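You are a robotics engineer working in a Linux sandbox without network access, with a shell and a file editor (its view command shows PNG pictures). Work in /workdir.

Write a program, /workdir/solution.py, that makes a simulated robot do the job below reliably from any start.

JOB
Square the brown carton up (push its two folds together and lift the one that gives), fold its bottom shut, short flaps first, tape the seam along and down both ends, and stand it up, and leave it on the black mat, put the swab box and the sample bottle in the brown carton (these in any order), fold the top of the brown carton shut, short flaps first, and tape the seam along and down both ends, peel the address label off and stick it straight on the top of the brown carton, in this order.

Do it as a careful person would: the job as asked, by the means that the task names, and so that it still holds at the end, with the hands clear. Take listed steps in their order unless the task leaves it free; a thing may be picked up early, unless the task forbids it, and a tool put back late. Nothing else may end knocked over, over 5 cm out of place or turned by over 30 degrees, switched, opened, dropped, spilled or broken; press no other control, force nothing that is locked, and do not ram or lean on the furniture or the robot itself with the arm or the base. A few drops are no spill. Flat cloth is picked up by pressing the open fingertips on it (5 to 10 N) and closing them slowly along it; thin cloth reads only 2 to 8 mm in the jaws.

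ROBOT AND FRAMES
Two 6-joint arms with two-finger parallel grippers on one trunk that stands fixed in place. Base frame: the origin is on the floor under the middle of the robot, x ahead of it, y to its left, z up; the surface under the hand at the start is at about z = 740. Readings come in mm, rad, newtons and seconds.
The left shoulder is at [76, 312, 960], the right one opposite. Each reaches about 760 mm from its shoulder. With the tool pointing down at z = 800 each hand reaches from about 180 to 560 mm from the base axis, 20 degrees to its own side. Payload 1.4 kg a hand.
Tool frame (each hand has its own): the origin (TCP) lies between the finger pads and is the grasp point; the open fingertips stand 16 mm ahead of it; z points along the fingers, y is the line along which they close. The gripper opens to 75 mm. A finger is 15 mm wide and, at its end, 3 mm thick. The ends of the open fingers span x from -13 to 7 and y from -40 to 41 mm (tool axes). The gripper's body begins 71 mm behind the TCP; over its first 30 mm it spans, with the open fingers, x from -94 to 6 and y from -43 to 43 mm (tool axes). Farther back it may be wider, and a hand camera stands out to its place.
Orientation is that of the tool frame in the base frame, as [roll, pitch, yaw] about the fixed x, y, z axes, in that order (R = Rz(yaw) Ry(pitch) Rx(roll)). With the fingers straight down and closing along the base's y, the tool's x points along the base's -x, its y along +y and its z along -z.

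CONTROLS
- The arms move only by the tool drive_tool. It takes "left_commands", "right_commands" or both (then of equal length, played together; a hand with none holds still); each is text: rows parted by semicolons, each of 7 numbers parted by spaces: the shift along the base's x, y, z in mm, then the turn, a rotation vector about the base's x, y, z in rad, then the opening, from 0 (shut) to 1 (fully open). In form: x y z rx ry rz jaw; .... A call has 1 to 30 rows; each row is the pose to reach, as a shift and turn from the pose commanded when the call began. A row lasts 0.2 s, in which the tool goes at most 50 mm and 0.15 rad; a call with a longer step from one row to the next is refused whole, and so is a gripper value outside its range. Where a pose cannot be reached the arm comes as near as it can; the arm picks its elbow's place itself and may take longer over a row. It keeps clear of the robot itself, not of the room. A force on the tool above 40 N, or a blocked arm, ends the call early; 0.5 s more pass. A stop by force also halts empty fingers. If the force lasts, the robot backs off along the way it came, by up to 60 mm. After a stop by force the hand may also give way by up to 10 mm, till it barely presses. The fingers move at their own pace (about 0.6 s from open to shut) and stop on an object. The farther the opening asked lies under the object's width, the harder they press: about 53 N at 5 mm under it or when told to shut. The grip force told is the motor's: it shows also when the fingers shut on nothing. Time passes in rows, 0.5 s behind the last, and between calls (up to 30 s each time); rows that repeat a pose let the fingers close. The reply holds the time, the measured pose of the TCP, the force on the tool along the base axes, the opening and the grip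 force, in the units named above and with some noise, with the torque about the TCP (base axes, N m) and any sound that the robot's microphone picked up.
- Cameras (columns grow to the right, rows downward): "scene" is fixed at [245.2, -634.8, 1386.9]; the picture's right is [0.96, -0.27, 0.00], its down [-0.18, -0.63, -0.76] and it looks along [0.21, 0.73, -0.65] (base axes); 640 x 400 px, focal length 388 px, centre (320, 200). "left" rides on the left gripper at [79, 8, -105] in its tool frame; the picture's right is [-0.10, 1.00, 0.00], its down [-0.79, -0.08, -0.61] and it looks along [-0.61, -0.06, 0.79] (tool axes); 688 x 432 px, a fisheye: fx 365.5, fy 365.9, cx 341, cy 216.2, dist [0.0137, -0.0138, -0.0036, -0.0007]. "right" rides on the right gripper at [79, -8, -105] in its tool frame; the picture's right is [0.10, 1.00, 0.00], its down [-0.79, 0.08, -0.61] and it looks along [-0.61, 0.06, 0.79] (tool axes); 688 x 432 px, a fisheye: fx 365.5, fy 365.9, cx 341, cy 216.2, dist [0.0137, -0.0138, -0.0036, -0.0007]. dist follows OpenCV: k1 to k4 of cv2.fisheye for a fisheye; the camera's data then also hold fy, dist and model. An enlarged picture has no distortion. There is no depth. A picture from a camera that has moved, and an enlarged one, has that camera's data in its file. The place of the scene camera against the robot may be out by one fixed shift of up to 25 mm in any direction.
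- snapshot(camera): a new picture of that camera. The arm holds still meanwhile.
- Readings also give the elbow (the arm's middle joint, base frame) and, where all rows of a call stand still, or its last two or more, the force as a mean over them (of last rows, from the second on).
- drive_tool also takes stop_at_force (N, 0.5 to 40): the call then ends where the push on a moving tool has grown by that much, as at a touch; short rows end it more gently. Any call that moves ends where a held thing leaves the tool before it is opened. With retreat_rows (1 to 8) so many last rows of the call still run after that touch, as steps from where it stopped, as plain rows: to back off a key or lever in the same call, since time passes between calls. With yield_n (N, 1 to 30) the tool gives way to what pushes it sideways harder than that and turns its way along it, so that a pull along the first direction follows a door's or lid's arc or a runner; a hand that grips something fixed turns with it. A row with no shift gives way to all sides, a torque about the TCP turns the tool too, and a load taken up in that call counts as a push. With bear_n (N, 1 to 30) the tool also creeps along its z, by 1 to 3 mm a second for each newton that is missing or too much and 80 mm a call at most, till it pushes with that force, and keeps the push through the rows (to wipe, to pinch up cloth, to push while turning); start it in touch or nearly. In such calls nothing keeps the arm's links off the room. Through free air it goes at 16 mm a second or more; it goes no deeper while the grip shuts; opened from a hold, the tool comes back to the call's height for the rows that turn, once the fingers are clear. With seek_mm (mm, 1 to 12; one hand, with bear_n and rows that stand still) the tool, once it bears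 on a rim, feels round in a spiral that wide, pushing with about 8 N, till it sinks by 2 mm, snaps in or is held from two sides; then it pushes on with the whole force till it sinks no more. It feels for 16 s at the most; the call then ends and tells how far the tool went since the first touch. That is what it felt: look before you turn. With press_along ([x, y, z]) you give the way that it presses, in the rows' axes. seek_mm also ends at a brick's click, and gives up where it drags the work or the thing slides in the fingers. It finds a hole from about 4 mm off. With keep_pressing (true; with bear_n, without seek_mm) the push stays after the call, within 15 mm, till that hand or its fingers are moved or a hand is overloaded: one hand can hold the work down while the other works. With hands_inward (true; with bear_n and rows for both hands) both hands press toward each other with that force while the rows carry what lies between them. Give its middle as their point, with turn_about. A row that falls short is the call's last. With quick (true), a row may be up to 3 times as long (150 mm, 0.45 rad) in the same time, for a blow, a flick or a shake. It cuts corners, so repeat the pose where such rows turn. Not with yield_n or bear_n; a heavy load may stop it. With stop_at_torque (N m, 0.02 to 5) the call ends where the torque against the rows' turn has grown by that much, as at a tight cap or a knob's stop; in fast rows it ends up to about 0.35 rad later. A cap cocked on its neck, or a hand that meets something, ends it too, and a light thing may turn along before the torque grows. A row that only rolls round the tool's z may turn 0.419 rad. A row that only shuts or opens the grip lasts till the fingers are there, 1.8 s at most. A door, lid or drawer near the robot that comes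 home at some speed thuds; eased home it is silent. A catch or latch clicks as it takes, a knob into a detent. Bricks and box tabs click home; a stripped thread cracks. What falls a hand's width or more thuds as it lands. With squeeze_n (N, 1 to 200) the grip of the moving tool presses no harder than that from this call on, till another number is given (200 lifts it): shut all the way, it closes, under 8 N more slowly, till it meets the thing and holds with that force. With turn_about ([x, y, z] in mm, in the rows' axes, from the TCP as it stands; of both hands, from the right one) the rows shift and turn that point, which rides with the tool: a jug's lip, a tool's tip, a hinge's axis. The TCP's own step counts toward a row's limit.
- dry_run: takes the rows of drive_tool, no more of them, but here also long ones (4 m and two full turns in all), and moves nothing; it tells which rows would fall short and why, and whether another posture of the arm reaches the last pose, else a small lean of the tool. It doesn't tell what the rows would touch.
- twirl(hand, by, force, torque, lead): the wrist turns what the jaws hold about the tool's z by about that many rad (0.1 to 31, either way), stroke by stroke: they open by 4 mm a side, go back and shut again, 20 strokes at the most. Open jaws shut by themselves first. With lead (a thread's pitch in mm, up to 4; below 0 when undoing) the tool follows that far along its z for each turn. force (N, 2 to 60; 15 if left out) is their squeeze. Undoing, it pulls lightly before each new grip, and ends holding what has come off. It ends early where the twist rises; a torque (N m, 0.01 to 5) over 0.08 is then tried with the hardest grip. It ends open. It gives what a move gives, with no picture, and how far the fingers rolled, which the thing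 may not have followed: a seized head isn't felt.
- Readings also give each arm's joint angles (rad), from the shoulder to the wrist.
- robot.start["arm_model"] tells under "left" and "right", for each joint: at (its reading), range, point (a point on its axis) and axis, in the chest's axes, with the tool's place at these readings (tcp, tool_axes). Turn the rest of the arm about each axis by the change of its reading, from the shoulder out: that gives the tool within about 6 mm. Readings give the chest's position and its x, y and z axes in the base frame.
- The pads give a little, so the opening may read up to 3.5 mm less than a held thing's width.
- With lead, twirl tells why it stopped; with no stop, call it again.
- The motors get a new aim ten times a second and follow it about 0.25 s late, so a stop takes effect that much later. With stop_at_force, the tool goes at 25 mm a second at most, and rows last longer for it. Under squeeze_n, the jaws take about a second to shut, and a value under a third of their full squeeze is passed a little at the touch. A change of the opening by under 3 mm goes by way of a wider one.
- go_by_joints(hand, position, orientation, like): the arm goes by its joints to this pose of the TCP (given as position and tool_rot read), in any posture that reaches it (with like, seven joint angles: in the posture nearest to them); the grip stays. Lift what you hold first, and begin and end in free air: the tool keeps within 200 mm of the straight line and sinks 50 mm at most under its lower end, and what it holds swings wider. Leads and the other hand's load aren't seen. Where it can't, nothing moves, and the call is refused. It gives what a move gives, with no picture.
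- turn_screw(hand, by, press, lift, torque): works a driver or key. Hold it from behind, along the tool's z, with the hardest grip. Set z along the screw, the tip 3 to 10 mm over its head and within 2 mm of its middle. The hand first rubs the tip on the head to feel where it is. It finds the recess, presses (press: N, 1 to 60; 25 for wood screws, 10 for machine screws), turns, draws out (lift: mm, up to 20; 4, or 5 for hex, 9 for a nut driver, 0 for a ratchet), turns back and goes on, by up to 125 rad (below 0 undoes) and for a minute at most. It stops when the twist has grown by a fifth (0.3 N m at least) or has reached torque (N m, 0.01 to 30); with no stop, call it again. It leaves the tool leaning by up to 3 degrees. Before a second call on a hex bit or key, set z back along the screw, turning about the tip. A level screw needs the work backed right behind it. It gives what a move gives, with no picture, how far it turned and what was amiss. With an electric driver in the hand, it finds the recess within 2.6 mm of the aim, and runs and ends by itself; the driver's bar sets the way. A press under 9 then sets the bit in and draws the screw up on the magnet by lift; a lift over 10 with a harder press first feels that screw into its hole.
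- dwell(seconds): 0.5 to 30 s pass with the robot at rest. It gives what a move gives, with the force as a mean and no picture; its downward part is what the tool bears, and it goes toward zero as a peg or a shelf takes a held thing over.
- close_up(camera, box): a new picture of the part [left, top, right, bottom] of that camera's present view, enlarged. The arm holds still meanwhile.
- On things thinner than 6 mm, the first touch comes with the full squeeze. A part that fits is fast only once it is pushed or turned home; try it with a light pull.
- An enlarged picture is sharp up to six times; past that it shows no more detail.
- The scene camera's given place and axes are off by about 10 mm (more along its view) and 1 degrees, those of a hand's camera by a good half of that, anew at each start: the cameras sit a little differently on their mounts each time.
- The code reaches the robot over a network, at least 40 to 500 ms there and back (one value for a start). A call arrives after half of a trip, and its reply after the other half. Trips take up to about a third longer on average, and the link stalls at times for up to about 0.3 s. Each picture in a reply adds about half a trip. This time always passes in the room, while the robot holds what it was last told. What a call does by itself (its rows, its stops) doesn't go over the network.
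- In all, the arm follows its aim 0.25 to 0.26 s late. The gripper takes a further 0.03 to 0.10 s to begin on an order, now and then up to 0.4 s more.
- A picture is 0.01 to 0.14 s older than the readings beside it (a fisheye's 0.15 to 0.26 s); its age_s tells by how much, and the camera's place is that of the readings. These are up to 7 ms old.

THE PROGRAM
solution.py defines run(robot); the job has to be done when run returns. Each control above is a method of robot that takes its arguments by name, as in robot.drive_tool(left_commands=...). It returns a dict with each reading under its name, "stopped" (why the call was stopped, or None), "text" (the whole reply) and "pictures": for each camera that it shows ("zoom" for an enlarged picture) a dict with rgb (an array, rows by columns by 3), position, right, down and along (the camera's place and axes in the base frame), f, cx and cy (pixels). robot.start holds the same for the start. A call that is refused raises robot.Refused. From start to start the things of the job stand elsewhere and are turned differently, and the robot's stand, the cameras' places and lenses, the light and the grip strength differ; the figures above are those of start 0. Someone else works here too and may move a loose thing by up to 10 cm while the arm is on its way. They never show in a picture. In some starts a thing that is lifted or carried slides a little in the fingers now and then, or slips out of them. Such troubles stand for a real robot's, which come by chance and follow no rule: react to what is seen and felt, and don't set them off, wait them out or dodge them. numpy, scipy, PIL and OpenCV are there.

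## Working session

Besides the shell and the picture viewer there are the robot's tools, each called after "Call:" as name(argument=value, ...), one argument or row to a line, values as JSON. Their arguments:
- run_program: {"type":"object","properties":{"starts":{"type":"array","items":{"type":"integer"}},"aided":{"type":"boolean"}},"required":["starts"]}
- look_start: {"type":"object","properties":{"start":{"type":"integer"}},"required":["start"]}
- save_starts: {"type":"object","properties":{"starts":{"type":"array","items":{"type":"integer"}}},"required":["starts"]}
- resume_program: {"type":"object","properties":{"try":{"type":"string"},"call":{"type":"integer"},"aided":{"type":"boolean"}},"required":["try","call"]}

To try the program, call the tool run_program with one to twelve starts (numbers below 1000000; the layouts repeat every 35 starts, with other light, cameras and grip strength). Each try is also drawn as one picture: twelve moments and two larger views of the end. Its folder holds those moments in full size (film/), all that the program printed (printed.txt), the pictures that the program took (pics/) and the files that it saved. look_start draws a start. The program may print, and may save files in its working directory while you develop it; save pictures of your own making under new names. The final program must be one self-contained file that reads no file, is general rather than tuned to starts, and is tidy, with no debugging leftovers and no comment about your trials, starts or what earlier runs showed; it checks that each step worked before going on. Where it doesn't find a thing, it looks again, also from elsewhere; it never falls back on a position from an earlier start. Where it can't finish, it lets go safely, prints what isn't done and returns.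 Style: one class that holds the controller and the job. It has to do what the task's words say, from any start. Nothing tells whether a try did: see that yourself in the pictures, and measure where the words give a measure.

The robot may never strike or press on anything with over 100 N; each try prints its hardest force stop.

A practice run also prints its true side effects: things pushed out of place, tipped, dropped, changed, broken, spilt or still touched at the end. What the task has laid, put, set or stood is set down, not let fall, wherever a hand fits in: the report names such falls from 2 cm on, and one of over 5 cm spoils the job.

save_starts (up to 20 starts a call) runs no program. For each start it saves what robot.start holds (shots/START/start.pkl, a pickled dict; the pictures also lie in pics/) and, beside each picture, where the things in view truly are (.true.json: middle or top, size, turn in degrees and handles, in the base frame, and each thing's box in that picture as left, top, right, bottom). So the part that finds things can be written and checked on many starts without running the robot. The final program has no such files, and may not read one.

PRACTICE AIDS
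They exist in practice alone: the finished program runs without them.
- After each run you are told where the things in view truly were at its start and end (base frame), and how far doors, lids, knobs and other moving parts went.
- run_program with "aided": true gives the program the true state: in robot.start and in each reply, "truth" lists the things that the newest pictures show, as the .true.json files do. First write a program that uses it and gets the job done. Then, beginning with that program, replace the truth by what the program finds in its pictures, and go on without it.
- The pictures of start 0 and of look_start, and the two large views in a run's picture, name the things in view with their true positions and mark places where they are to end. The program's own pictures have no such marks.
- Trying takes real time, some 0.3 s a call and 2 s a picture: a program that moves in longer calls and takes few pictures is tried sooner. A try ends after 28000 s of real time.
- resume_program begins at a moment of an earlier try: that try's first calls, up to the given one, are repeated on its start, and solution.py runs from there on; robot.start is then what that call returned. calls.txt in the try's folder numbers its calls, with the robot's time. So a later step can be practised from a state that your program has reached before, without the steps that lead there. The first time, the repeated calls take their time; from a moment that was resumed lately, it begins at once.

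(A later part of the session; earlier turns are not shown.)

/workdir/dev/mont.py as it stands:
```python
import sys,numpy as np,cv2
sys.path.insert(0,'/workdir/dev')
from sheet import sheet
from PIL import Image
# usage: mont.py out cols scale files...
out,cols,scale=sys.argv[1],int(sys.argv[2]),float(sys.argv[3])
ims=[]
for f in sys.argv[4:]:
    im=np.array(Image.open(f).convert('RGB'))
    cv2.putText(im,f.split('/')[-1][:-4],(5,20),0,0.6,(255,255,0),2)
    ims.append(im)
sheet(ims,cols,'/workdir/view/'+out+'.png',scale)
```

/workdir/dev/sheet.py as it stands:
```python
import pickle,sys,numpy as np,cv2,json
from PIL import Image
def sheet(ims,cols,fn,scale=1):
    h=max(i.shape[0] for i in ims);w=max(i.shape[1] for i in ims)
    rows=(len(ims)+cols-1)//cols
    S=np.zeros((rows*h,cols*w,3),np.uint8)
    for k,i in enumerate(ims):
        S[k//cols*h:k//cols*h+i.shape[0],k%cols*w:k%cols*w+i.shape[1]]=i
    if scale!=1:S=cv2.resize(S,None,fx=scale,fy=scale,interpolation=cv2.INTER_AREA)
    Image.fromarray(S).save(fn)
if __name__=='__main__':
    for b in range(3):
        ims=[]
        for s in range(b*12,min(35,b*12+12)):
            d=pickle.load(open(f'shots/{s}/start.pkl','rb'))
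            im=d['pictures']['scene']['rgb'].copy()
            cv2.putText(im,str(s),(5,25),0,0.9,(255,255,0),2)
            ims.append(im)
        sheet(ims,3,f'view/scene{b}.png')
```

View /workdir/runs/111_start209/film.png

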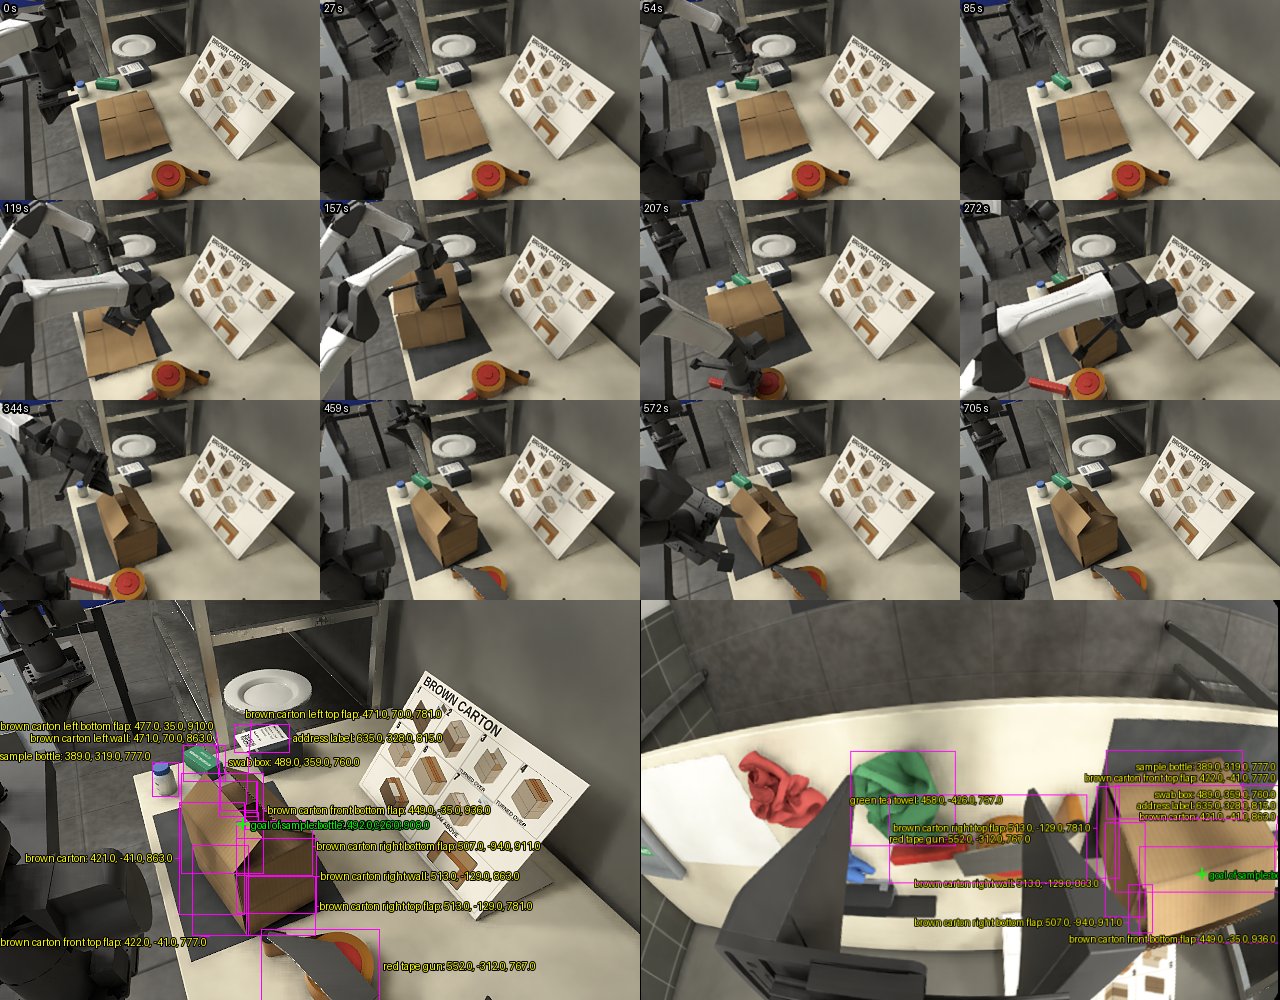

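```bash
cd /workdir; ./res -; sed -n 60,140p src/d7_label.py; tail -150 runs/111_start209/calls.txt | awk '{printf "%s:%s%s ",$1,$2,substr($4,1,1)}'; ls runs/111_start209/pics/*.png | tail -60 | xargs -n1 basename | tr '\n' ' '
```

```text
2519 solution.py
        return on(self.places["carton"], vec(0, y, TOP + z), leaning(side, 12, 40), 0, -force * Z)

    def stick(self):
        """Lowers the label on the top, free end first; the right hand presses that, and the left one slips off."""
        place, R = self.places["carton"], rz(-90) @ leaning(1, 62, 0) @ rz(-90)
        hover = on(place, vec(0, 10, TOP + 100), R, 0)
        self.travel("left", hover)
        self.reach(left=hover)
        across, free, turn = self.see_label()

        def tips(z, out=0, jaw=0):
            y = np.sqrt(free ** 2 - min(z, 62) ** 2 * (out == 0)) - LABEL_SIZE[0] / 2 - 2 + out
            return on(place, vec(0, y, TOP + z), R @ ry(-turn), jaw, point=TIP + across * X)

        self.travel("right", self.pad(-1, -75, 70))
        self.reach(10, left=tips(78))
        self.move(5, 2, left=[tips(z) for z in (62, 48, 34, 20, 9)])
        self.trace("label down")
        self.reach(within=3, right=self.pad(-1, -28, 22))
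        self.move(6, 3, right=[self.pad(-1, -28), self.pad(-1, -28, force=10)])
        self.release("left", 0.12)
        self.move(5, left=[tips(z, out, 0.12) for z, out in ((10, 14), (12, 29), (15, 49), (35, 74))])
        self.move(8, right=[self.pad(-1, -28), self.pad(-1, -28, 45)])
        self.trace("label free")

    def smooth(self):
        """Presses the label's middle, then wipes it toward both ends at once, so that the carton is not dragged."""
        self.bring(left=self.pad(1, 70, 45), right=self.pad(-1, -28, 45))
        self.reach(within=3, right=self.pad(-1, 0, 15))
        self.move(5, right=[self.pad(-1, 0, z, force) for z, force in ((0, 0), (0, 10), (0, 10), (0, 0), (15, 0))])
        self.reach(within=3, **both(lambda side: self.pad(side, 20 * side, 15)))
        stroke = ((20, 0, 0), (20, 0, 8), (54, 0, 8), (54, 0, 0), (60, 45, 0))
        self.move(5, 1, **both(lambda side: [self.pad(side, y * side, z, force) for y, z, force in stroke]))

    def label_on_top(self):
        """Looks at the carton; gives the label's place in the carton's frame, or None if it is not on the top."""
        self.see_carton(SHUT)
        carton, shape = self.places["carton"], [("white", block(*LABEL_SIZE[::-1], TOP, TOP), 1)]
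        place = self.fit(self.views, shape, carton, (50, 60, 40))[0]
        self.trace("label", self.views, shape, place, (place - carton) @ rz(carton[2]), fill(self.views, shape, place))
        off = (place - carton) @ rz(carton[2])
        return off if fill(self.views, shape, place)[0] > 0.6 and (np.abs(off[:2]) < (45, 60)).all() else None

    def label(self):
        left = self.arms["left"]
        if not len(left.cargo) and self.label_on_top() is None:
            self.settle_on_mat()
            self.peel()
        if len(left.cargo):
            self.stick()
        self.smooth()
        off = self.label_on_top()
        if off is None or (np.abs(off) > (33, 44, 8)).any():
            raise RuntimeError("the label does not lie straight on the top")

170:386.8s 171:391.4d 172:396.8d 173:402.3d 174:402.5s 175:404.2d 176:404.4s 177:405.8d 178:407.5d 179:409.8d 180:411.1d 181:419.2d 182:421.4d 183:422.3d 184:423.2d 185:424.3d 186:426.2d 187:427.1d 188:428.2d 189:431.9d 190:435.7d 191:435.9s 192:436.3s 193:439.2d 194:439.4s 195:442.2d 196:442.4s 197:445.4d 198:445.6s 199:448.9d 200:449.1s 201:453.2d 202:459.2d 203:459.4s 204:462.7d 205:462.9s 206:466.4d 207:466.6s 208:466.9s 209:472.0d 210:472.2s 211:475.8d 212:476.0s 213:478.9d 214:479.1s 215:482.3d 216:482.5s 217:483.5d 218:484.4d 219:490.2d 220:494.1d 221:498.2d 222:498.4s 223:498.8s 224:501.9d 225:502.1s 226:504.7d 227:504.9s 228:509.4d 229:509.6s 230:515.8d 231:516.0s 232:518.8d 233:519.0s 234:525.5d 235:530.7d 236:530.9s 237:531.3s 238:534.9d 239:535.1s 240:538.4d 241:538.6s 242:542.9d 243:543.1s 244:546.8d 245:547.0s 246:548.0d 247:548.9d 248:549.9d 249:553.4d 250:559.4d 251:559.6s 252:565.1d 253:565.3s 254:572.3d 255:577.6d 256:577.9s 257:578.2s 258:580.9d 259:581.1s 260:584.1d 261:584.3s 262:589.8d 263:591.5d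 264:591.7s 265:594.7d 266:594.9s 267:596.0d 268:596.9d 269:597.8d 270:602.7d 271:608.3d 272:609.4d 273:609.6s 274:612.5d 275:612.8s 276:619.3d 277:620.2d 278:625.5d 279:625.7s 280:626.0s 281:631.6d 282:635.7d 283:635.9s 284:638.6d 285:638.8s 286:641.8d 287:642.0s 288:647.5d 289:647.7s 290:648.1s 291:652.4d 292:652.6s 293:657.8d 294:659.1d 295:659.3s 296:662.3d 297:662.5s 298:665.5d 299:665.6s 300:666.8d 301:667.7d 302:668.6d 303:672.5d 304:675.4d 305:680.5d 306:680.7s 307:681.1s 308:683.9d 309:684.1s 310:687.7d 311:687.9s 312:690.9d 313:691.1s 314:697.1d 315:697.3s 316:698.4d 317:699.3d 318:700.2d 319:705.4d 190_left.png 192_right.png 202_left.png 205_right.png 209_right.png 211_right.png 228_right.png 229_right.png 231_right.png 233_right.png 235_right.png 237_right.png 241_left.png 243_right.png 245_right.png 246_right.png 248_right.png 250_right.png 252_right.png 254_right.png 261_right.png 262_right.png 264_right.png 266_right.png 269_right.png 271_left.png 273_right.png 276_right.png 277_right.png 279_right.png 282_right.png 284_right.png 286_right.png 292_left.png 294_right.png 298_right.png 299_right.png 301_right.png 303_right.png 306_right.png 308_right.png 316_left.png 318_right.png 322_right.png 323_right.png 327_right.png 329_right.png 331_right.png 333_right.png 334_right.png 336_right.png 339_right.png 341_right.png 343_right.png 351_right.png 352_right.png 354_right.png 356_right.png 358_right.png 360_right.png 
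```

```bash
cd /workdir; ls runs/111_start202/pics/*.png | tail -14 | xargs -n1 basename | tr '\n' ' '; tail -62 runs/111_start202/calls.txt | awk '{printf "%s:%s%s ",$1,$2,substr($4,1,1)}'; python3 dev/mont.py a 4 0.55 $(ls runs/111_start202/pics/*.png | tail -9) runs/111_start202/film/11*.png runs/111_start209/pics/190_left.png runs/111_start209/pics/211_right.png
```

```text
576_left.png 578_left.png 584_left.png 586_right.png 589_left.png 593_left.png 597_left.png 605_left.png 607_right.png 611_left.png 613_left.png 615_left.png 622_left.png 624_right.png 513:1078.4d 514:1079.4d 515:1079.4s 516:1081.6d 517:1081.6s 518:1083.7d 519:1083.8s 520:1086.1d 521:1086.2s 522:1087.6d 523:1088.3d 524:1092.9d 525:1093.7d 526:1096.7d 527:1096.8s 528:1101.3d 529:1101.4s 530:1105.6d 531:1111.6d 532:1111.7s 533:1117.6d 534:1122.6d 535:1123.9d 536:1124.0s 537:1131.3d 538:1134.1d 539:1134.2s 540:1141.9d 541:1144.3d 542:1148.2d 543:1149.0d 544:1154.2d 545:1155.0d 546:1159.8d 547:1159.9s 548:1163.2d 549:1163.3s 550:1166.5d 551:1173.0d 552:1177.8d 553:1177.8s 554:1181.5d 555:1181.6s 556:1187.7d 557:1187.7s 558:1189.1d 559:1189.9d 560:1192.1d 561:1192.9d 562:1197.0d 563:1197.0s 564:1200.3d 565:1200.4s 566:1203.6d 567:1205.0d 568:1205.8d 569:1209.9d 570:1210.7d 571:1211.5d 572:1212.2d 573:1213.0d 574:1213.8d 
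```

View /workdir/view/a.png

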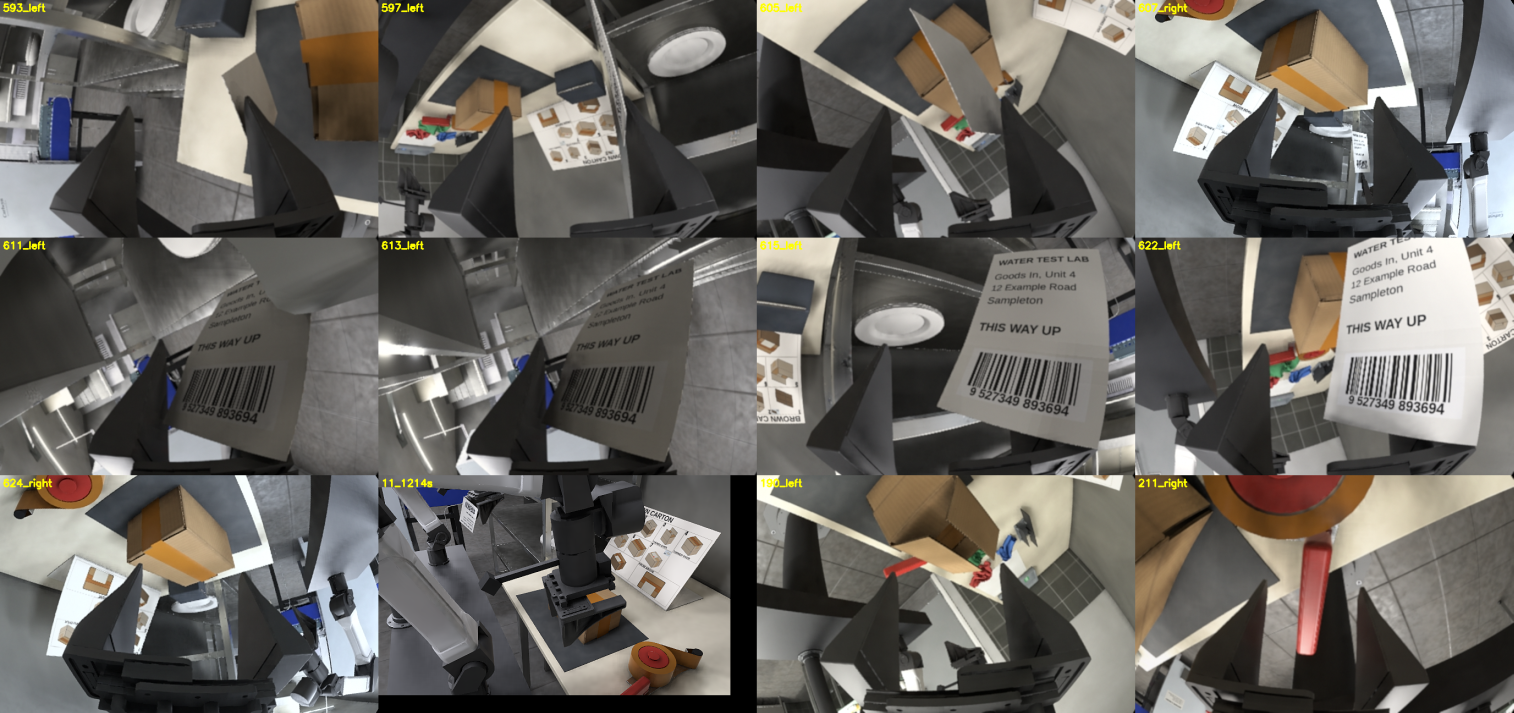

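Call:
run_program(
  starts=[202,209,199],
  aided=true,
)

```text
start 202: the program ran to its end; ended at 1110 s after 528 calls; force stops 0; side effects: none; picture: runs/112_start202/film.png
truly, at the start (base frame, mm): brown carton middle [474.0, -26.0, 744.0], turned -79.0 degrees; black mat top [435.0, -50.0, 742.0], turned -90.0 degrees; swab box middle [466.0, 238.0, 760.0], turned -100.0 degrees; brown carton inside top [431.0, -35.0, 815.0], turned -79.0 degrees; sample bottle middle [342.0, 246.0, 777.0], turned 4.0 degrees; address label middle [560.0, 222.0, 815.0], turned -101.0 degrees; brown carton left bottom flap middle [388.0, -13.0, 750.0], turned to 0.0 degrees (shut 90.0, open 0.0); brown carton front bottom flap middle [390.0, -43.0, 744.0], turned to 0.0 degrees (shut 90.0, open 0.0); brown carton back bottom flap middle [417.0, -180.0, 753.0], turned to 0.0 degrees (shut 90.0, open 0.0); brown carton left wall middle [468.0, 3.0, 750.0], turned to 2.0 degrees (shut 90.0, open 0.0); brown carton right bottom flap middle [427.0, -209.0, 746.0], turned to -0.0 degrees (shut 90.0, open 0.0); label feeder middle [586.0, 217.0, 777.0], turned -101.0 degrees; brown carton back wall middle [502.0, -163.0, 753.0], turned to 178.0 degrees (shut 90.0, open 0.0); brown carton left top flap middle [549.0, 19.0, 750.0], turned to 0.0 degrees (shut 90.0, open 0.0); brown carton front top flap middle [559.0, -9.0, 744.0], turned to 0.0 degrees (shut 90.0, open 0.0); brown carton back top flap middle [586.0, -147.0, 753.0], turned to 0.0 degrees (shut 90.0, open 0.0)
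truly, at the end (base frame, mm): brown carton middle [525.0, -69.0, 794.0], turned -87.0 degrees; address label middle [450.0, -77.0, 847.0], turned -177.0 degrees; brown carton right top flap middle [455.0, -141.0, 841.0], turned to 90.0 degrees (shut 90.0, open 0.0); red tape gun middle [458.0, -351.0, 769.0], turned 12.0 degrees; brown carton right wall middle [458.0, -177.0, 794.0], turned to 87.2 degrees (shut 90.0, open 0.0); brown carton back top flap middle [417.0, -80.0, 845.0], turned to 90.3 degrees (shut 90.0, open 0.0); brown carton back wall middle [382.0, -82.0, 794.0], turned to 92.8 degrees (shut 90.0, open 0.0); green tea towel middle [408.0, -526.0, 757.0]; brown carton front top flap middle [489.0, -70.0, 845.0], turned to 90.3 degrees (shut 90.0, open 0.0); brown carton left top flap middle [452.0, -9.0, 841.0], turned to 90.0 degrees (shut 90.0, open 0.0); brown carton left wall middle [448.0, 26.0, 794.0], turned to 87.2 degrees (shut 90.0, open 0.0); label feeder middle [586.0, 217.0, 777.0], turned -101.0 degrees
truly, parts that move: brown carton left bottom flap turns from 90 (shut) to 0 (open) degrees: 0 at the start, 0 to 151.6 on the way, 89.7 at the end; brown carton front bottom flap turns from 90 (shut) to 0 (open) degrees: 0 at the start, 0 to 90.4 on the way, 90 at the end; brown carton back bottom flap turns from 90 (shut) to 0 (open) degrees: 0 at the start, 0 to 90.3 on the way, 90 at the end; brown carton left wall turns from 90 (shut) to 0 (open) degrees: 2 at the start, 2 to 135 on the way, 87.2 at the end; brown carton right bottom flap turns from 90 (shut) to 0 (open) degrees: -0 at the start, -0 to 148.7 on the way, 89.7 at the end; brown carton back wall turns from 90 (shut) to 0 (open) degrees: 178 at the start, 45 to 178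 on the way, 92.8 at the end; brown carton left top flap turns from 90 (shut) to 0 (open) degrees: 0 at the start, -1 to 136.4 on the way, 90 at the end; brown carton front top flap turns from 90 (shut) to 0 (open) degrees: 0 at the start, -1 to 90.4 on the way, 90.3 at the end

start 209: the program ran to its end; ended at 1321 s after 639 calls; force stops 0; side effects: none; picture: runs/112_start209/film.png
truly, at the start (base frame, mm): black mat top [485.0, 50.0, 742.0], turned -90.0 degrees; swab box middle [510.0, 328.0, 760.0], turned 146.0 degrees; brown carton inside top [496.0, 139.0, 815.0], turned -97.0 degrees; sample bottle middle [389.0, 319.0, 777.0], turned -112.0 degrees; address label middle [635.0, 328.0, 815.0], turned -87.0 degrees; brown carton back bottom flap middle [438.0, 5.0, 753.0], turned to 0.0 degrees (shut 90.0, open 0.0); brown carton right bottom flap middle [438.0, -25.0, 746.0], turned to -0.0 degrees (shut 90.0, open 0.0); brown carton left bottom flap middle [462.0, 174.0, 750.0], turned to 0.0 degrees (shut 90.0, open 0.0); brown carton front bottom flap middle [454.0, 144.0, 744.0], turned to 0.0 degrees (shut 90.0, open 0.0); brown carton back wall middle [524.0, -5.0, 753.0], turned to 178.0 degrees (shut 90.0, open 0.0); brown carton right wall middle [520.0, -35.0, 746.0], turned to 2.0 degrees (shut 90.0, open 0.0); brown carton left wall middle [544.0, 164.0, 750.0], turned to 2.0 degrees (shut 90.0, open 0.0); label feeder middle [661.0, 329.0, 777.0], turned -87.0 degrees; brown carton right top flap middle [602.0, -44.0, 746.0], turned to -0.0 degrees (shut 90.0, open 0.0); brown carton back top flap middle [609.0, -15.0, 753.0], turned to 0.0 degrees (shut 90.0, open 0.0); brown carton left top flap middle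 [626.0, 154.0, 750.0], turned to 0.0 degrees (shut 90.0, open 0.0)
truly, at the end (base frame, mm): brown carton middle [532.0, -23.0, 794.0], turned -82.0 degrees; black mat top [485.0, 50.0, 742.0], turned -90.0 degrees; swab box middle [491.0, -25.0, 769.0], turned 97.0 degrees; sample bottle middle [428.0, -42.0, 783.0], turned -107.0 degrees; address label middle [635.0, 328.0, 815.0], turned -87.0 degrees; green tea towel middle [458.0, -426.0, 757.0]; brown carton back top flap middle [419.0, -46.0, 867.0], turned to 52.4 degrees (shut 90.0, open 0.0); brown carton right top flap middle [469.0, -102.0, 840.0], turned to 92.0 degrees (shut 90.0, open 0.0); brown carton right wall middle [476.0, -137.0, 794.0], turned to 87.2 degrees (shut 90.0, open 0.0); brown carton back wall middle [391.0, -50.0, 794.0], turned to 92.8 degrees (shut 90.0, open 0.0); brown carton left wall middle [447.0, 64.0, 794.0], turned to 87.2 degrees (shut 90.0, open 0.0); red tape gun middle [522.0, -269.0, 769.0], turned 7.0 degrees; brown carton left top flap middle [454.0, 29.0, 842.0], turned to 88.7 degrees (shut 90.0, open 0.0); red cloth middle [427.0, -612.0, 757.0]; brown carton front top flap middle [504.0, -27.0, 866.0], turned to 53.2 degrees (shut 90.0, open 0.0); brown carton left bottom flap middle [454.0, 29.0, 747.0], turned to 89.7 degrees (shut 90.0, open 0.0)
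truly, parts that move: brown carton back bottom flap turns from 90 (shut) to 0 (open) degrees: 0 at the start, 0 to 90.3 on the way, 90.1 at the end; brown carton right bottom flap turns from 90 (shut) to 0 (open) degrees: -0 at the start, -0 to 148.7 on the way, 89.7 at the end; brown carton left bottom flap turns from 90 (shut) to 0 (open) degrees: 0 at the start, 0 to 150.3 on the way, 89.7 at the end; brown carton front bottom flap turns from 90 (shut) to 0 (open) degrees: 0 at the start, 0 to 90.4 on the way, 90.1 at the end; brown carton back wall turns from 90 (shut) to 0 (open) degrees: 178 at the start, 45 to 178 on the way, 92.8 at the end; brown carton right wall turns from 90 (shut) to 0 (open) degrees: 2 at the start, 2 to 135 on the way, 87.2 at the end; brown carton left wall turns from 90 (shut) to 0 (open) degrees: 2 at the start, 2 to 135 on the way, 87.2 at the end; brown carton right top flap turns from 90 (shut) to 0 (open) degrees: -0 at the start, -0.1 to 151.9 on the way, 92 at the end

start 199: the program ran to its end; ended at 1176 s after 555 calls; force stops 0; side effects: none; picture: runs/112_start199/film.png
truly, at the start (base frame, mm): brown carton middle [399.0, 90.0, 744.0], turned -98.0 degrees; black mat top [385.0, 50.0, 742.0], turned -90.0 degrees; swab box middle [399.0, 324.0, 760.0], turned 91.0 degrees; brown carton inside top [355.0, 97.0, 815.0], turned -98.0 degrees; sample bottle middle [316.0, 306.0, 777.0], turned -113.0 degrees; address label middle [488.0, 331.0, 815.0], turned -88.0 degrees; brown carton back bottom flap middle [293.0, -36.0, 753.0], turned to 0.0 degrees (shut 90.0, open 0.0); brown carton back wall middle [379.0, -48.0, 753.0], turned to 178.0 degrees (shut 90.0, open 0.0); brown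 carton front bottom flap middle [313.0, 103.0, 744.0], turned to 0.0 degrees (shut 90.0, open 0.0); brown carton left bottom flap middle [322.0, 132.0, 750.0], turned to 0.0 degrees (shut 90.0, open 0.0); label feeder middle [514.0, 332.0, 777.0], turned -88.0 degrees; brown carton left wall middle [403.0, 120.0, 750.0], turned to 2.0 degrees (shut 90.0, open 0.0); brown carton back top flap middle [464.0, -61.0, 753.0], turned to 0.0 degrees (shut 90.0, open 0.0); brown carton front top flap middle [484.0, 78.0, 744.0], turned to 0.0 degrees (shut 90.0, open 0.0); brown carton left top flap middle [485.0, 108.0, 750.0], turned to 0.0 degrees (shut 90.0, open 0.0); red tape gun middle [495.0, -274.0, 769.0], turned 3.0 degrees
truly, at the end (base frame, mm): brown carton middle [502.0, -13.0, 794.0], turned -90.0 degrees; black mat top [385.0, 50.0, 742.0], turned -90.0 degrees; address label middle [432.0, -17.0, 847.0], turned -179.0 degrees; green tea towel middle [358.0, -426.0, 757.0]; brown carton right top flap middle [429.0, -82.0, 840.0], turned to 91.8 degrees (shut 90.0, open 0.0); brown carton right wall middle [430.0, -117.0, 794.0], turned to 88.4 degrees (shut 90.0, open 0.0); label feeder middle [514.0, 332.0, 777.0], turned -89.0 degrees; brown carton left wall middle [430.0, 87.0, 794.0], turned to 88.4 degrees (shut 90.0, open 0.0); red tape gun middle [494.0, -277.0, 769.0], turned 4.0 degrees; brown carton left top flap middle [431.0, 51.0, 841.0], turned to 90.0 degrees (shut 90.0, open 0.0); red cloth middle [327.0, -612.0, 757.0]; brown carton back top flap middle [394.0, -17.0, 845.0], turned to 90.3 degrees (shut 90.0, open 0.0); brown carton back wall middle [358.0, -17.0, 794.0], turned to 91.6 degrees (shut 90.0, open 0.0); brown carton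 front top flap middle [466.0, -13.0, 845.0], turned to 90.3 degrees (shut 90.0, open 0.0); blue cloth middle [484.0, -589.0, 757.0]
truly, parts that move: brown carton back bottom flap turns from 90 (shut) to 0 (open) degrees: 0 at the start, 0 to 90.4 on the way, 90 at the end; brown carton back wall turns from 90 (shut) to 0 (open) degrees: 178 at the start, 45 to 178 on the way, 91.6 at the end; brown carton front bottom flap turns from 90 (shut) to 0 (open) degrees: 0 at the start, 0 to 90.5 on the way, 90 at the end; brown carton left bottom flap turns from 90 (shut) to 0 (open) degrees: 0 at the start, 0 to 150 on the way, 89.7 at the end; brown carton left wall turns from 90 (shut) to 0 (open) degrees: 2 at the start, 2 to 135 on the way, 88.4 at the end; brown carton back top flap turns from 90 (shut) to 0 (open) degrees: 0 at the start, -0.1 to 90.4 on the way, 90.3 at the end; brown carton front top flap turns from 90 (shut) to 0 (open) degrees: 0 at the start, -0.6 to 90.4 on the way, 90.3 at the end; brown carton left top flap turns from 90 (shut) to 0 (open) degrees: 0 at the start, -1.2 to 136.3 on the way, 90 at the end
```

```bash
cd /workdir; grep -a -n "DONE 11" -A70 runs/112_start209/log.txt | sed -E 's/[BFLR]B[=~](89|90) ?//g; s/ t90//; s/LW~[0-9]+ ?//; s/<_d[a-z]*//g' | cut -c1-175; grep -a "TROUBLE\|held gun" runs/112_start209/log.txt | sed 's/<_d[a-z]*//g' | cut -c1-150
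```

```text
176:DONE 11 fold the short top flaps call 335 time 758.6
177-340 see (457 -34 10) 1 (492 566 524 491 449 468) (0.8 1.0) C=[525 -19 794] y-79 LT=82 LW=87 RT=93
178-344 brace (-0.6 4 -5) l(393 21 842) F(-1 0 3) r(543 37 944) F(3 0 0) C=[526 -19 794] y-79 LT=89 LW=87 RT=92
179-346 fold 0 (-1.5) (2.0) l(392 21 842) F(-1 0 3) r(523 35 902) F(5 1 0) C=[525 -19 795] y-79 FT=9 LT=90 LW=87 RT=92
180-347 fold 16 (9) (2.2) l(392 21 842) F(-2 1 2) r(513 32 902) F(7 1 2) C=[524 -21 797] y-80 t91 FT=14 LT=90 LW=87 RT=92
181-348 fold 27 (23) (3) l(392 21 842) F(-2 -1 4) r(501 29 896) F(6 1 2) C=[524 -22 797] y-80 t91 FT=25 LT=90 LW=87 RT=92
182-349 fold 41 (35) (4) l(391 21 841) F(-2 0 3) r(492 26 890) F(6 1 3) C=[522 -24 795] y-81 FT=33 LT=90 LW=87 RT=92
183-350 fold 53 (43) (5) l(391 21 841) F(-2 0 2) r(487 25 885) F(6 -1 5) C=[521 -24 794] y-81 FT=38 LT=90 LW=87 RT=92
184-351 fold 61 (60) (6) l(391 21 841) F(-3 -1 2) r(478 23 874) F(6 2 5) C=[521 -24 794] y-81 FT=57 LT=90 LW=87 RT=92
185-352 fold 78 (81) (6) l(391 21 841) F(-2 0 3) r(469 21 858) F(2 0 6) C=[521 -24 794] y-81 FT=80 LT=90 LW=87 RT=92
186-353 fold 90 (92) (6) l(391 21 841) F(-1 0 3) r(467 20 849) F(1 0 7) C=[521 -24 794] y-81 FT=90 LT=91 LW=87 RT=92
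187-360 see (454 -42 8) 3 (546 581 540 638 596 576) (0.9 1.0) C=[521 -24 794] y-81 FT=52 LT=88 LW=87 RT=92
188-364 held (10 6 11) l(356 -44 944) F(1 -1 1) r(482 -33 840) F(0 -1 25) C=[521 -24 794] y-81 FT=90 LT=90 LW=87 RT=92
189-366 fold 0 (1.3) (2.0) l(379 -42 901) F(0 -1 1) r(482 -33 840) F(0 1 24) C=[521 -24 794] y-81 BT=5 FT=90 LT=90 LW=87 RT=92
190-367 fold 19 (9) (1.8) l(386 -43 896) F(-7 1 1) r(482 -33 840) F(0 1 25) C=[521 -24 794] y-81 BT=11 FT=90 LT=90 LW=87 RT=92
191-368 fold 27 (17) (3) l(393 -41 891) F(-8 0 3) r(482 -33 840) F(0 0 25) C=[521 -24 794] y-81 BT=19 FT=90 LT=90 LW=87 RT=92
192-369 fold 35 (28) (5) l(400 -40 888) F(-8 -1 2) r(482 -33 840) F(0 0 24) C=[521 -24 794] y-81 BT=28 FT=90 LT=90 LW=87 RT=92
193-370 fold 46 (42) (6) l(409 -38 882) F(-6 -2 3) r(482 -33 840) F(1 0 24) C=[521 -24 794] y-81 BT=40 FT=90 LT=90 LW=87 RT=92
194-371 fold 60 (58) (7) l(417 -37 872) F(-7 0 6) r(482 -33 840) F(1 0 25) C=[521 -24 794] y-81 BT=55 FT=90 LT=90 LW=87 RT=92
195-372 fold 76 (79) (7) l(422 -37 858) F(-3 -1 7) r(482 -33 840) F(1 1 25) C=[521 -24 794] y-81 BT=79 FT=90 LT=90 LW=87 RT=92
196-373 fold 90 (90) (6) l(434 -37 850) F(0 -1 6) r(482 -33 840) F(2 0 24) C=[521 -24 794] y-81 BT=90 FT=90 LT=90 LW=87 RT=92
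197-375 off l(434 -36 932) F(1 0 -2) r(482 -33 931) F(5 2 -1) C=[519 -27 794] y-82 BT=52 FT=53 LT=88 LW=87 RT=92
198-380 see (450 -38 6) 4 (371 405 452 465 512 501) (0.9 1.0) C=[520 -27 794] y-82 BT=52 FT=53 LT=88 LW=87 RT=92
199-384 locate gun (382 -214 -36) (-0.9 4 2.2) 0.8 1.0 C=[520 -27 794] y-82 BT=52 FT=53 LT=88 RT=92
200-386 locate gun (383 -213 -36) (1.8 -0.6 0.0) 0.7 1.0 C=[520 -27 794] y-82 BT=52 FT=53 LT=88 RT=92
201-TROUBLE move<reach<pick<take_gun<tape<close RuntimeError('the right hand cannot reach [ 328. -198.  802.]')
202-395 see (451 -44 7) 4 (370 402 442 453 493 480) (0.9 1.0) C=[520 -26 794] y-82 BT=52 FT=53 LT=88 LW=87 RT=92
203-396 plan gun grip 0 (0.0 0.0) 23
204-398 locate gun (383 -213 -37) (1.1 -1.2 -5) 1.0 0.9 C=[520 -26 794] y-82 BT=52 FT=53 LT=88 RT=92
205-400 locate gun (384 -214 -37) (1.4 -1.1 -0.1) 1.0 1.0 C=[520 -26 794] y-82 BT=52 FT=53 LT=88 RT=92
206-403 grip gun 22 23 l(216 327 980) F(0 -1 0) r(312 -182 750) F(1 0 0) C=[520 -26 794] y-82 BT=52 FT=53 LT~88 RT=92
207-404 plan ((566 -243 85) 10) ((383 -217 -38) 13)
208-416 put gun (383 -217 -38) l(216 327 980) F(1 0 -2) r(312 -185 819) F(0 1 -2) C=[520 -26 794] y-82 BT=52 FT=53 LT=88 RT=92
209-419 locate gun (385 -217 -37) (2.3 0.5 1.8) 0.8 1.0 C=[520 -26 794] y-82 BT=52 FT=53 LT=88 RT=92
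210-421 locate gun (386 -218 -37) (1.8 -2.1 0.0) 0.7 1.0 C=[520 -26 794] y-82 BT=52 FT=53 LT=88 RT=92
211-421 locate gun (439 -201 -131) (54 15 -94) 0.9 0.4 C=[520 -26 794] y-82 BT=52 FT=53 LT=88 RT=92
212-424 locate gun (439 -199 -131) (-0.1 2.1 0.0) 0.7 1.0 C=[520 -26 794] y-82 BT=52 FT=53 LT=88 RT=92
213-427 locate gun (438 -200 -131) (-0.2 -1.2 -1.0) 0.5 0.9 C=[520 -26 794] y-82 BT=52 FT=53 LT=88 LW=87 RT=92
214-427 locate gun (388 -218 -38) (-50 -20 93) 0.9 0.9 C=[520 -26 794] y-82 BT=52 FT=53 LT=88 LW=87 RT=92
215-429 locate gun (386 -217 -37) (-2.1 1.2 0.9) 0.8 1.0 C=[520 -26 794] y-82 BT=52 FT=53 LT=88 RT=92
216-431 locate gun (386 -216 -36) (1.4 0.3 0.1) 0.7 1.0 C=[520 -26 794] y-82 BT=52 FT=53 LT=88 RT=92
217-431 locate gun (439 -199 -131) (54 17 -94) 0.9 0.4 C=[520 -26 794] y-82 BT=52 FT=53 LT=88 RT=92
218-TROUBLE pick<take_gun<tape<close RuntimeError('there is no room to grip the gun')
219-440 see (451 -42 7) 4 (331 361 403 416 458 452) (0.9 1.0) C=[520 -26 794] y-82 BT=52 FT=53 LT=88 LW=87 RT=92
220-441 plan gun grip 0 (-23 0.0) -96
221-441 plan gun grip 180 (1.6 0.0) -64
222-441 plan gun grip 0 (-42 -25) -40
223-441 plan gun grip 180 (-0.2 25) -45
224-445 locate gun (438 -200 -131) (-0.3 -1.5 -0.4) 0.5 0.7 C=[520 -27 794] y-82 BT=52 FT=53 LT=88 RT=92
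225-445 locate gun (439 -200 -131) (0.1 -1.3 -0.4) 0.5 0.7 C=[520 -27 794] y-82 BT=52 FT=53 LT=88 RT=92
226-445 locate gun (438 -200 -131) (-0.3 -1.5 -0.4) 0.5 0.7 C=[520 -27 794] y-82 BT=52 FT=53 LT=88 RT=92
227-445 plan gun grip 0 (-25 0.0) -80
228-445 plan gun grip 180 (15 0.0) -67
229-445 plan gun grip 0 (-20 -21) -44
230-445 plan gun grip 180 (-6 25) -54
231-448 locate gun (438 -199 -131) (3 -0.2 -5) 0.6 0.9 C=[520 -27 794] y-82 BT=52 FT=53 LT=88 RT=92
232-448 locate gun (386 -217 -36) (-50 -18 89) 0.7 1.0 C=[520 -27 794] y-82 BT=52 FT=53 LT=88 RT=92
233-448 plan gun grip 0 (0.0 0.0) 24
234-450 locate gun (385 -217 -37) (2.4 -1.5 -0.9) 1.0 1.0 C=[520 -27 794] y-82 BT=52 FT=53 LT=88 RT=92
235-452 locate gun (386 -217 -38) (0.8 -0.5 -0.2) 1.0 1.0 C=[520 -27 794] y-82 BT=52 FT=53 LT=88 RT=92
236-455 grip gun 22 24 l(215 325 979) F(0 0 0) r(314 -185 750) F(-1 0 0) C=[520 -27 794] y-82 BT=52 FT=53 LT~88 RT=92
237-456 plan ((565 -243 85) 10) ((383 -217 -38) 13)
238-468 put gun (383 -217 -38) l(215 325 979) F(0 0 0) r(311 -184 819) F(0 0 0) C=[520 -27 794] y-82 BT=52 FT=53 LT=88 RT=92
239-471 locate gun (384 -217 -37) (0.8 0.0 1.6) 0.8 1.0 C=[520 -27 794] y-82 BT=52 FT=53 LT=88 RT=92
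240-473 locate gun (385 -218 -37) (2.1 -1.9 0.1) 0.7 1.0 C=[520 -27 794] y-82 BT=52 FT=53 LT=88 RT=92
241-473 locate gun (438 -201 -132) (55 15 -95) 0.9 0.3 C=[520 -27 794] y-82 BT=52 FT=53 LT=88 RT=92
242-476 locate gun (438 -201 -131) (0.3 0.1 0.1) 0.5 1.1 C=[520 -27 794] y-82 BT=52 FT=53 LT=88 RT=92
243-476 locate gun (438 -201 -132) (0.0 0.0 0.0) 0.5 1.1 C=[520 -27 794] y-82 BT=52 FT=53 LT=88 RT=92
244-476 locate gun (438 -201 -131) (0.3 0.1 0.1) 0.5 1.1 C=[520 -27 794] y-82 BT=52 FT=53 LT=88 RT=92
245-479 locate gun (437 -198 -133) (-0.8 2.9 -1.6) 0.7 1.0 C=[520 -27 794] y-82 BT=52 FT=53 LT=88 RT=92
246-TROUBLE pick<take_gun<tape<close RuntimeError('there is no room to grip the gun')
185 held gun (0.0 0.0 0.0) (6 9 1.0 0.4) 0.9 C=[412 -45 863] y-78 t90 G(534 -291 967) y101 t90 BB=52 FB=52 LB=89 LW=87 RB=88
TROUBLE move<reach<pick<take_gun<tape<close RuntimeError('the right hand cannot reach [ 328. -198.  802.]')
TROUBLE pick<take_gun<tape<close RuntimeError('there is no room to grip the gun')
TROUBLE pick<take_gun<tape<close RuntimeError('there is no room to grip the gun')
TROUBLE pick<take_gun<tape<close RuntimeError('there is no room to grip the gun')
TROUBLE pick<take_gun<tape<close RuntimeError('there is no room to grip the gun')
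```

```bash
cd /workdir; cat src/d5_tape.py
```

```text
    # ------------------------------------------------------------------------- taping

    def roller(self, y, z, slant, force=ZERO, place=None):
        """The gun's roller over the carton's seam; at a slant of 90 the gun hangs straight down."""
        point, R = self.seat
        axes = rx(90 - slant) @ leaning(-1, 90, 0) @ by_the_neck()[1].T
        place = self.places["carton"] if place is None else place
        return on(place, vec(0, y, z), axes @ R, None, force, (ROLLER - point) @ R)

    def roll(self, y, z, slant, press=ZERO, pull=ZERO, speed=7):
        """Moves the roller while it presses on the carton and pulls at the tape; gives what was heard."""
        target = self.roller(y, z, slant, press + pull)
        heard = self.move(speed, 1, right=target)
        self.trace("roll", y, z, slant, self.lag("right", target.point), heard)
        self.trim("right", target.point, rz(self.places["carton"][2]) @ unit(press), 0.6)
        return heard

    def hold_down(self, target, hints=()):
        """Presses the left hand's tips on the carton; gives the way by which it came."""
        way = self.travel("left", shifted(target, 65 * Z), hints=hints)
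        self.reach(within=3, left=shifted(target, 55 * Z))
        self.move(8, 2, left=[target, pressing(target, -22 * Z)])
        self.trace("hold", self.lag("left"))
        return way

    def tape_lengths(self, top):
        """How much tape the latest pictures show on both sides of the seam: along it, down the left and right ends.

        The inside of an open carton is as rich in colour as the tape, but not only along the seam.  On a shaded
        end, the tape's sheen dulls its colour; there it is told by being unlike the wall beside it.
        """
        place, across, down = self.places["carton"], (-7, 7, -48, 48), np.arange(top - 1, top - 44, -2)
        lengths = []
        for normal, points in ((Z, grid(across, np.arange(1 - END, END, 2), [top])), (Y, grid(across, [END], down)),
                               (-Y, grid(across, [-END], down))):
            spots = at(place, points).reshape(4, -1, 3)
            taped = np.zeros(spots[:2, :, 0].shape, bool)
            for view in self.views:
                if unit(view.eye[0] - spots[0, 0]) @ rz(place[2]) @ normal > 0.2:
                    pixels = project(view.eye, spots).clip(-1, WIDTH)
                    gaudy = sample(evidence(view, "gaudy"), pixels) > 0
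                    if normal is Z:
                        taped |= gaudy[:2] & ~gaudy[2:].any(0)
                    else:
                        tones = sample(np.dstack(view.tones).astype(np.float32), pixels)
                        unlike = norm(tones[:2, None] - tones[2:]).min(1) > 0.09
                        taped |= gaudy[:2] | unlike & (sample(evidence(view, "brown"), pixels) > 0).all(0)
            lengths.append(2 * int(taped.all(0).sum()))
        self.trace("plan", "tape", lengths)
        return np.array(lengths)

    def check_tape(self, top):
        """Glare or a slanting view may hide the tape, so an end that shows too little is looked at again."""
        self.see_carton(block(2 * SIDE, 2 * END, MAT_TOP, top))
        for again in (True, True, False):
            short = self.tape_lengths(top) < (170, 30, 30)
            if not short.any():
                return
            for (hand, side), missing in zip(SIDES.items(), short[0] | short[1:]):
                if again and missing:
                    self.views.append(self.look(hand, at(self.places["carton"], (0, side * END, top - 20)), novelty=25,
                                                distance=(230, 380), steep=(30, 55), inward=(55, 115)))
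        self.taped = None
        raise RuntimeError("the tape does not cover the seam and both ends")

    def taping_leeway(self, place, top, slant):
        """The leeway of the right arm on its way with the gun, and of the left one where it reaches over that."""
        def slack(*way):
            targets = [self.roller(y, top + z, tilt, place=place) for y, z, tilt in way]
            return np.min([self.joints("right", target)[1] for target in targets], 0)

        def hold(settings):
            rolling = self.roller(END + 22, top - 10, slant, place=place)
            targets = [shifted(holding(place, top, *settings), z * Z) for z in (-15, 65)]
            return np.min([np.minimum(self.apart({"left": target, "right": rolling}) - 12,
                                      3 * self.joints("left", target)[1]) for target in targets], 0)

        along = slack((-END - 45, -50, 62), (-END - 12, -56, 62), (END + 22, 18, 140), (END + 57, 60, 110))
        down = slack((END + 15, 12, slant), (END + 15, -70, slant), (END + 28, -45, slant))
        return np.min([5 * along + 5, 5 * down, np.max([hold(settings) for settings in HOLDS], 0)], 0)

    def taping_reach(self, top, place):
        """The gun's slant for the left end of the carton at that place, and the arms' leeway."""
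        slants = np.arange(170, 146, -2.5)
        leeway = self.taping_leeway(place + 0 * slants[:, None], top, slants)
        return slants[np.argmax(np.minimum(leeway, 17))], leeway.max()

    def tapeable(self, top):
        """Whether the carton stands about as well for taping as on its site."""
        place, site = self.places["carton"], self.sites[top]
        enough = min(11, self.taping_reach(top, site)[1] - 2)
        return self.taping_reach(top, place)[1] > enough and (np.abs(place - site) < (45, 45, 12)).all()

    def tape(self, top):
        """Runs one strip up the right end, along the seam and down the left end, and cuts it."""
        self.take_gun(top)
        hold = on(self.places["carton"], top * Z, rz(-90) @ leaning(1, 45, 0), 0.9)
        self.hold_down(hold)
        self.tape_up(top)
        self.move(12, left=[hold, shifted(hold, 30 * Z)])
        self.travel("left", vec(25, -15, 105, 78, 0, 0), 0)
        slant = self.taping_reach(top, self.places["carton"])[0]
        self.tape_along(top, slant)
        self.tape_down(top, slant)
        self.taped = top
        self.put("right", self.stage)

    def tape_up(self, top):
        """Sticks the tape to the right end, rolls up it, and lifts the roller over the edge onto the seam."""
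        wall, level = -END - ROLLER_RADIUS, top + ROLLER_RADIUS
        for _ in range(2):
            self.roll(wall - 20, top - 56, 62, speed=15)
        for force in (5.5, 7, 8.5):
            self.roll(wall, top - 56, 62, force * Y, speed=5)
            if "rip" in self.roll(wall, top - 36, 62, force * Y, Z, 5):
                break
        else:
            raise RuntimeError("the tape does not stick")
        self.roll(wall, top - 13, 62, 5.5 * Y, 1.5 * Z, 5)
        self.roll(wall - 2, top, 62, speed=5)
        self.roll(wall - 2, level + 10, 62)
        self.roll(14 - END, level + 10, 62)
        self.roll(16 - END, level, 62, -7 * Z, 0.5 * Y, 5)
        self.lay(level, 45 - END)

    def lay(self, level, goal):
        """Rolls on along the seam; where no tape is heard to unroll, it goes back and presses harder."""
        def roll(y, force, pull):
            slant = np.interp(y, (45 - END, END - 42, END - 12), (62, 120, 130))
            return self.roll(y, level, slant, -force * Z, pull * Y)

        for force in PRESSES:
            if force > PRESSES[0]:
                roll(max(goal - 60, 14 - END), force, -1.5)
            if "rip" in roll(goal, force, 1.5):
                return
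        raise RuntimeError("the tape does not follow the roller")

    def tape_along(self, top, slant):
        """Rolls along the seam and past the far edge, and slants the gun for the way down."""
        level = top + ROLLER_RADIUS
        for y in np.linspace(75 - END, END - 12, 5):
            self.lay(level, y)
        self.roll(END - 10, level + 5, 135)
        self.roll(END + 22, level + 5, 140)
        self.roll(END + 22, top - 10, slant)

    def tape_down(self, top, slant):
        """Rolls down the left end while the left arm reaches over the right one and holds the carton; then cuts."""
        place, wall = self.places["carton"], END + ROLLER_RADIUS

        def leeway(*settings):
            targets = [shifted(holding(place, top, *settings), z * Z) for z in (-15, 65)]
            return self.leeway({"left": targets}, ["carton"], True)

        settings = self.choose(leeway, (0, 0, -40, 35, 0), (-30, -60, -90, 10, -90), (30, 40, 10, 45, 90), 35)[0]
        self.trace("plan", "hold", slant, settings, self.taping_reach(top, place))
        arch = [(a, *rest, 0, 0) for a in (25, -15, -45) for rest in ((-25, 75, 45), (-5, 50, 45), (15, 40, 55))]
        hold = holding(place, top, *settings)
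        way = self.hold_down(hold, arch)
        for depth in (13, 28, 45):
            self.roll(wall, top - depth, slant, -5.5 * Y, -2 * Z, 5)
        self.roll(wall + 14, top - 45, slant)
        self.move(12, left=[hold, shifted(hold, 65 * Z)])
        self.travel("left", way[0], hints=[*way, *arch])
        self.move(15, right=[self.roller(wall + 25, top - 40, 135), self.roller(wall + 45, top + 60, 110)])
```

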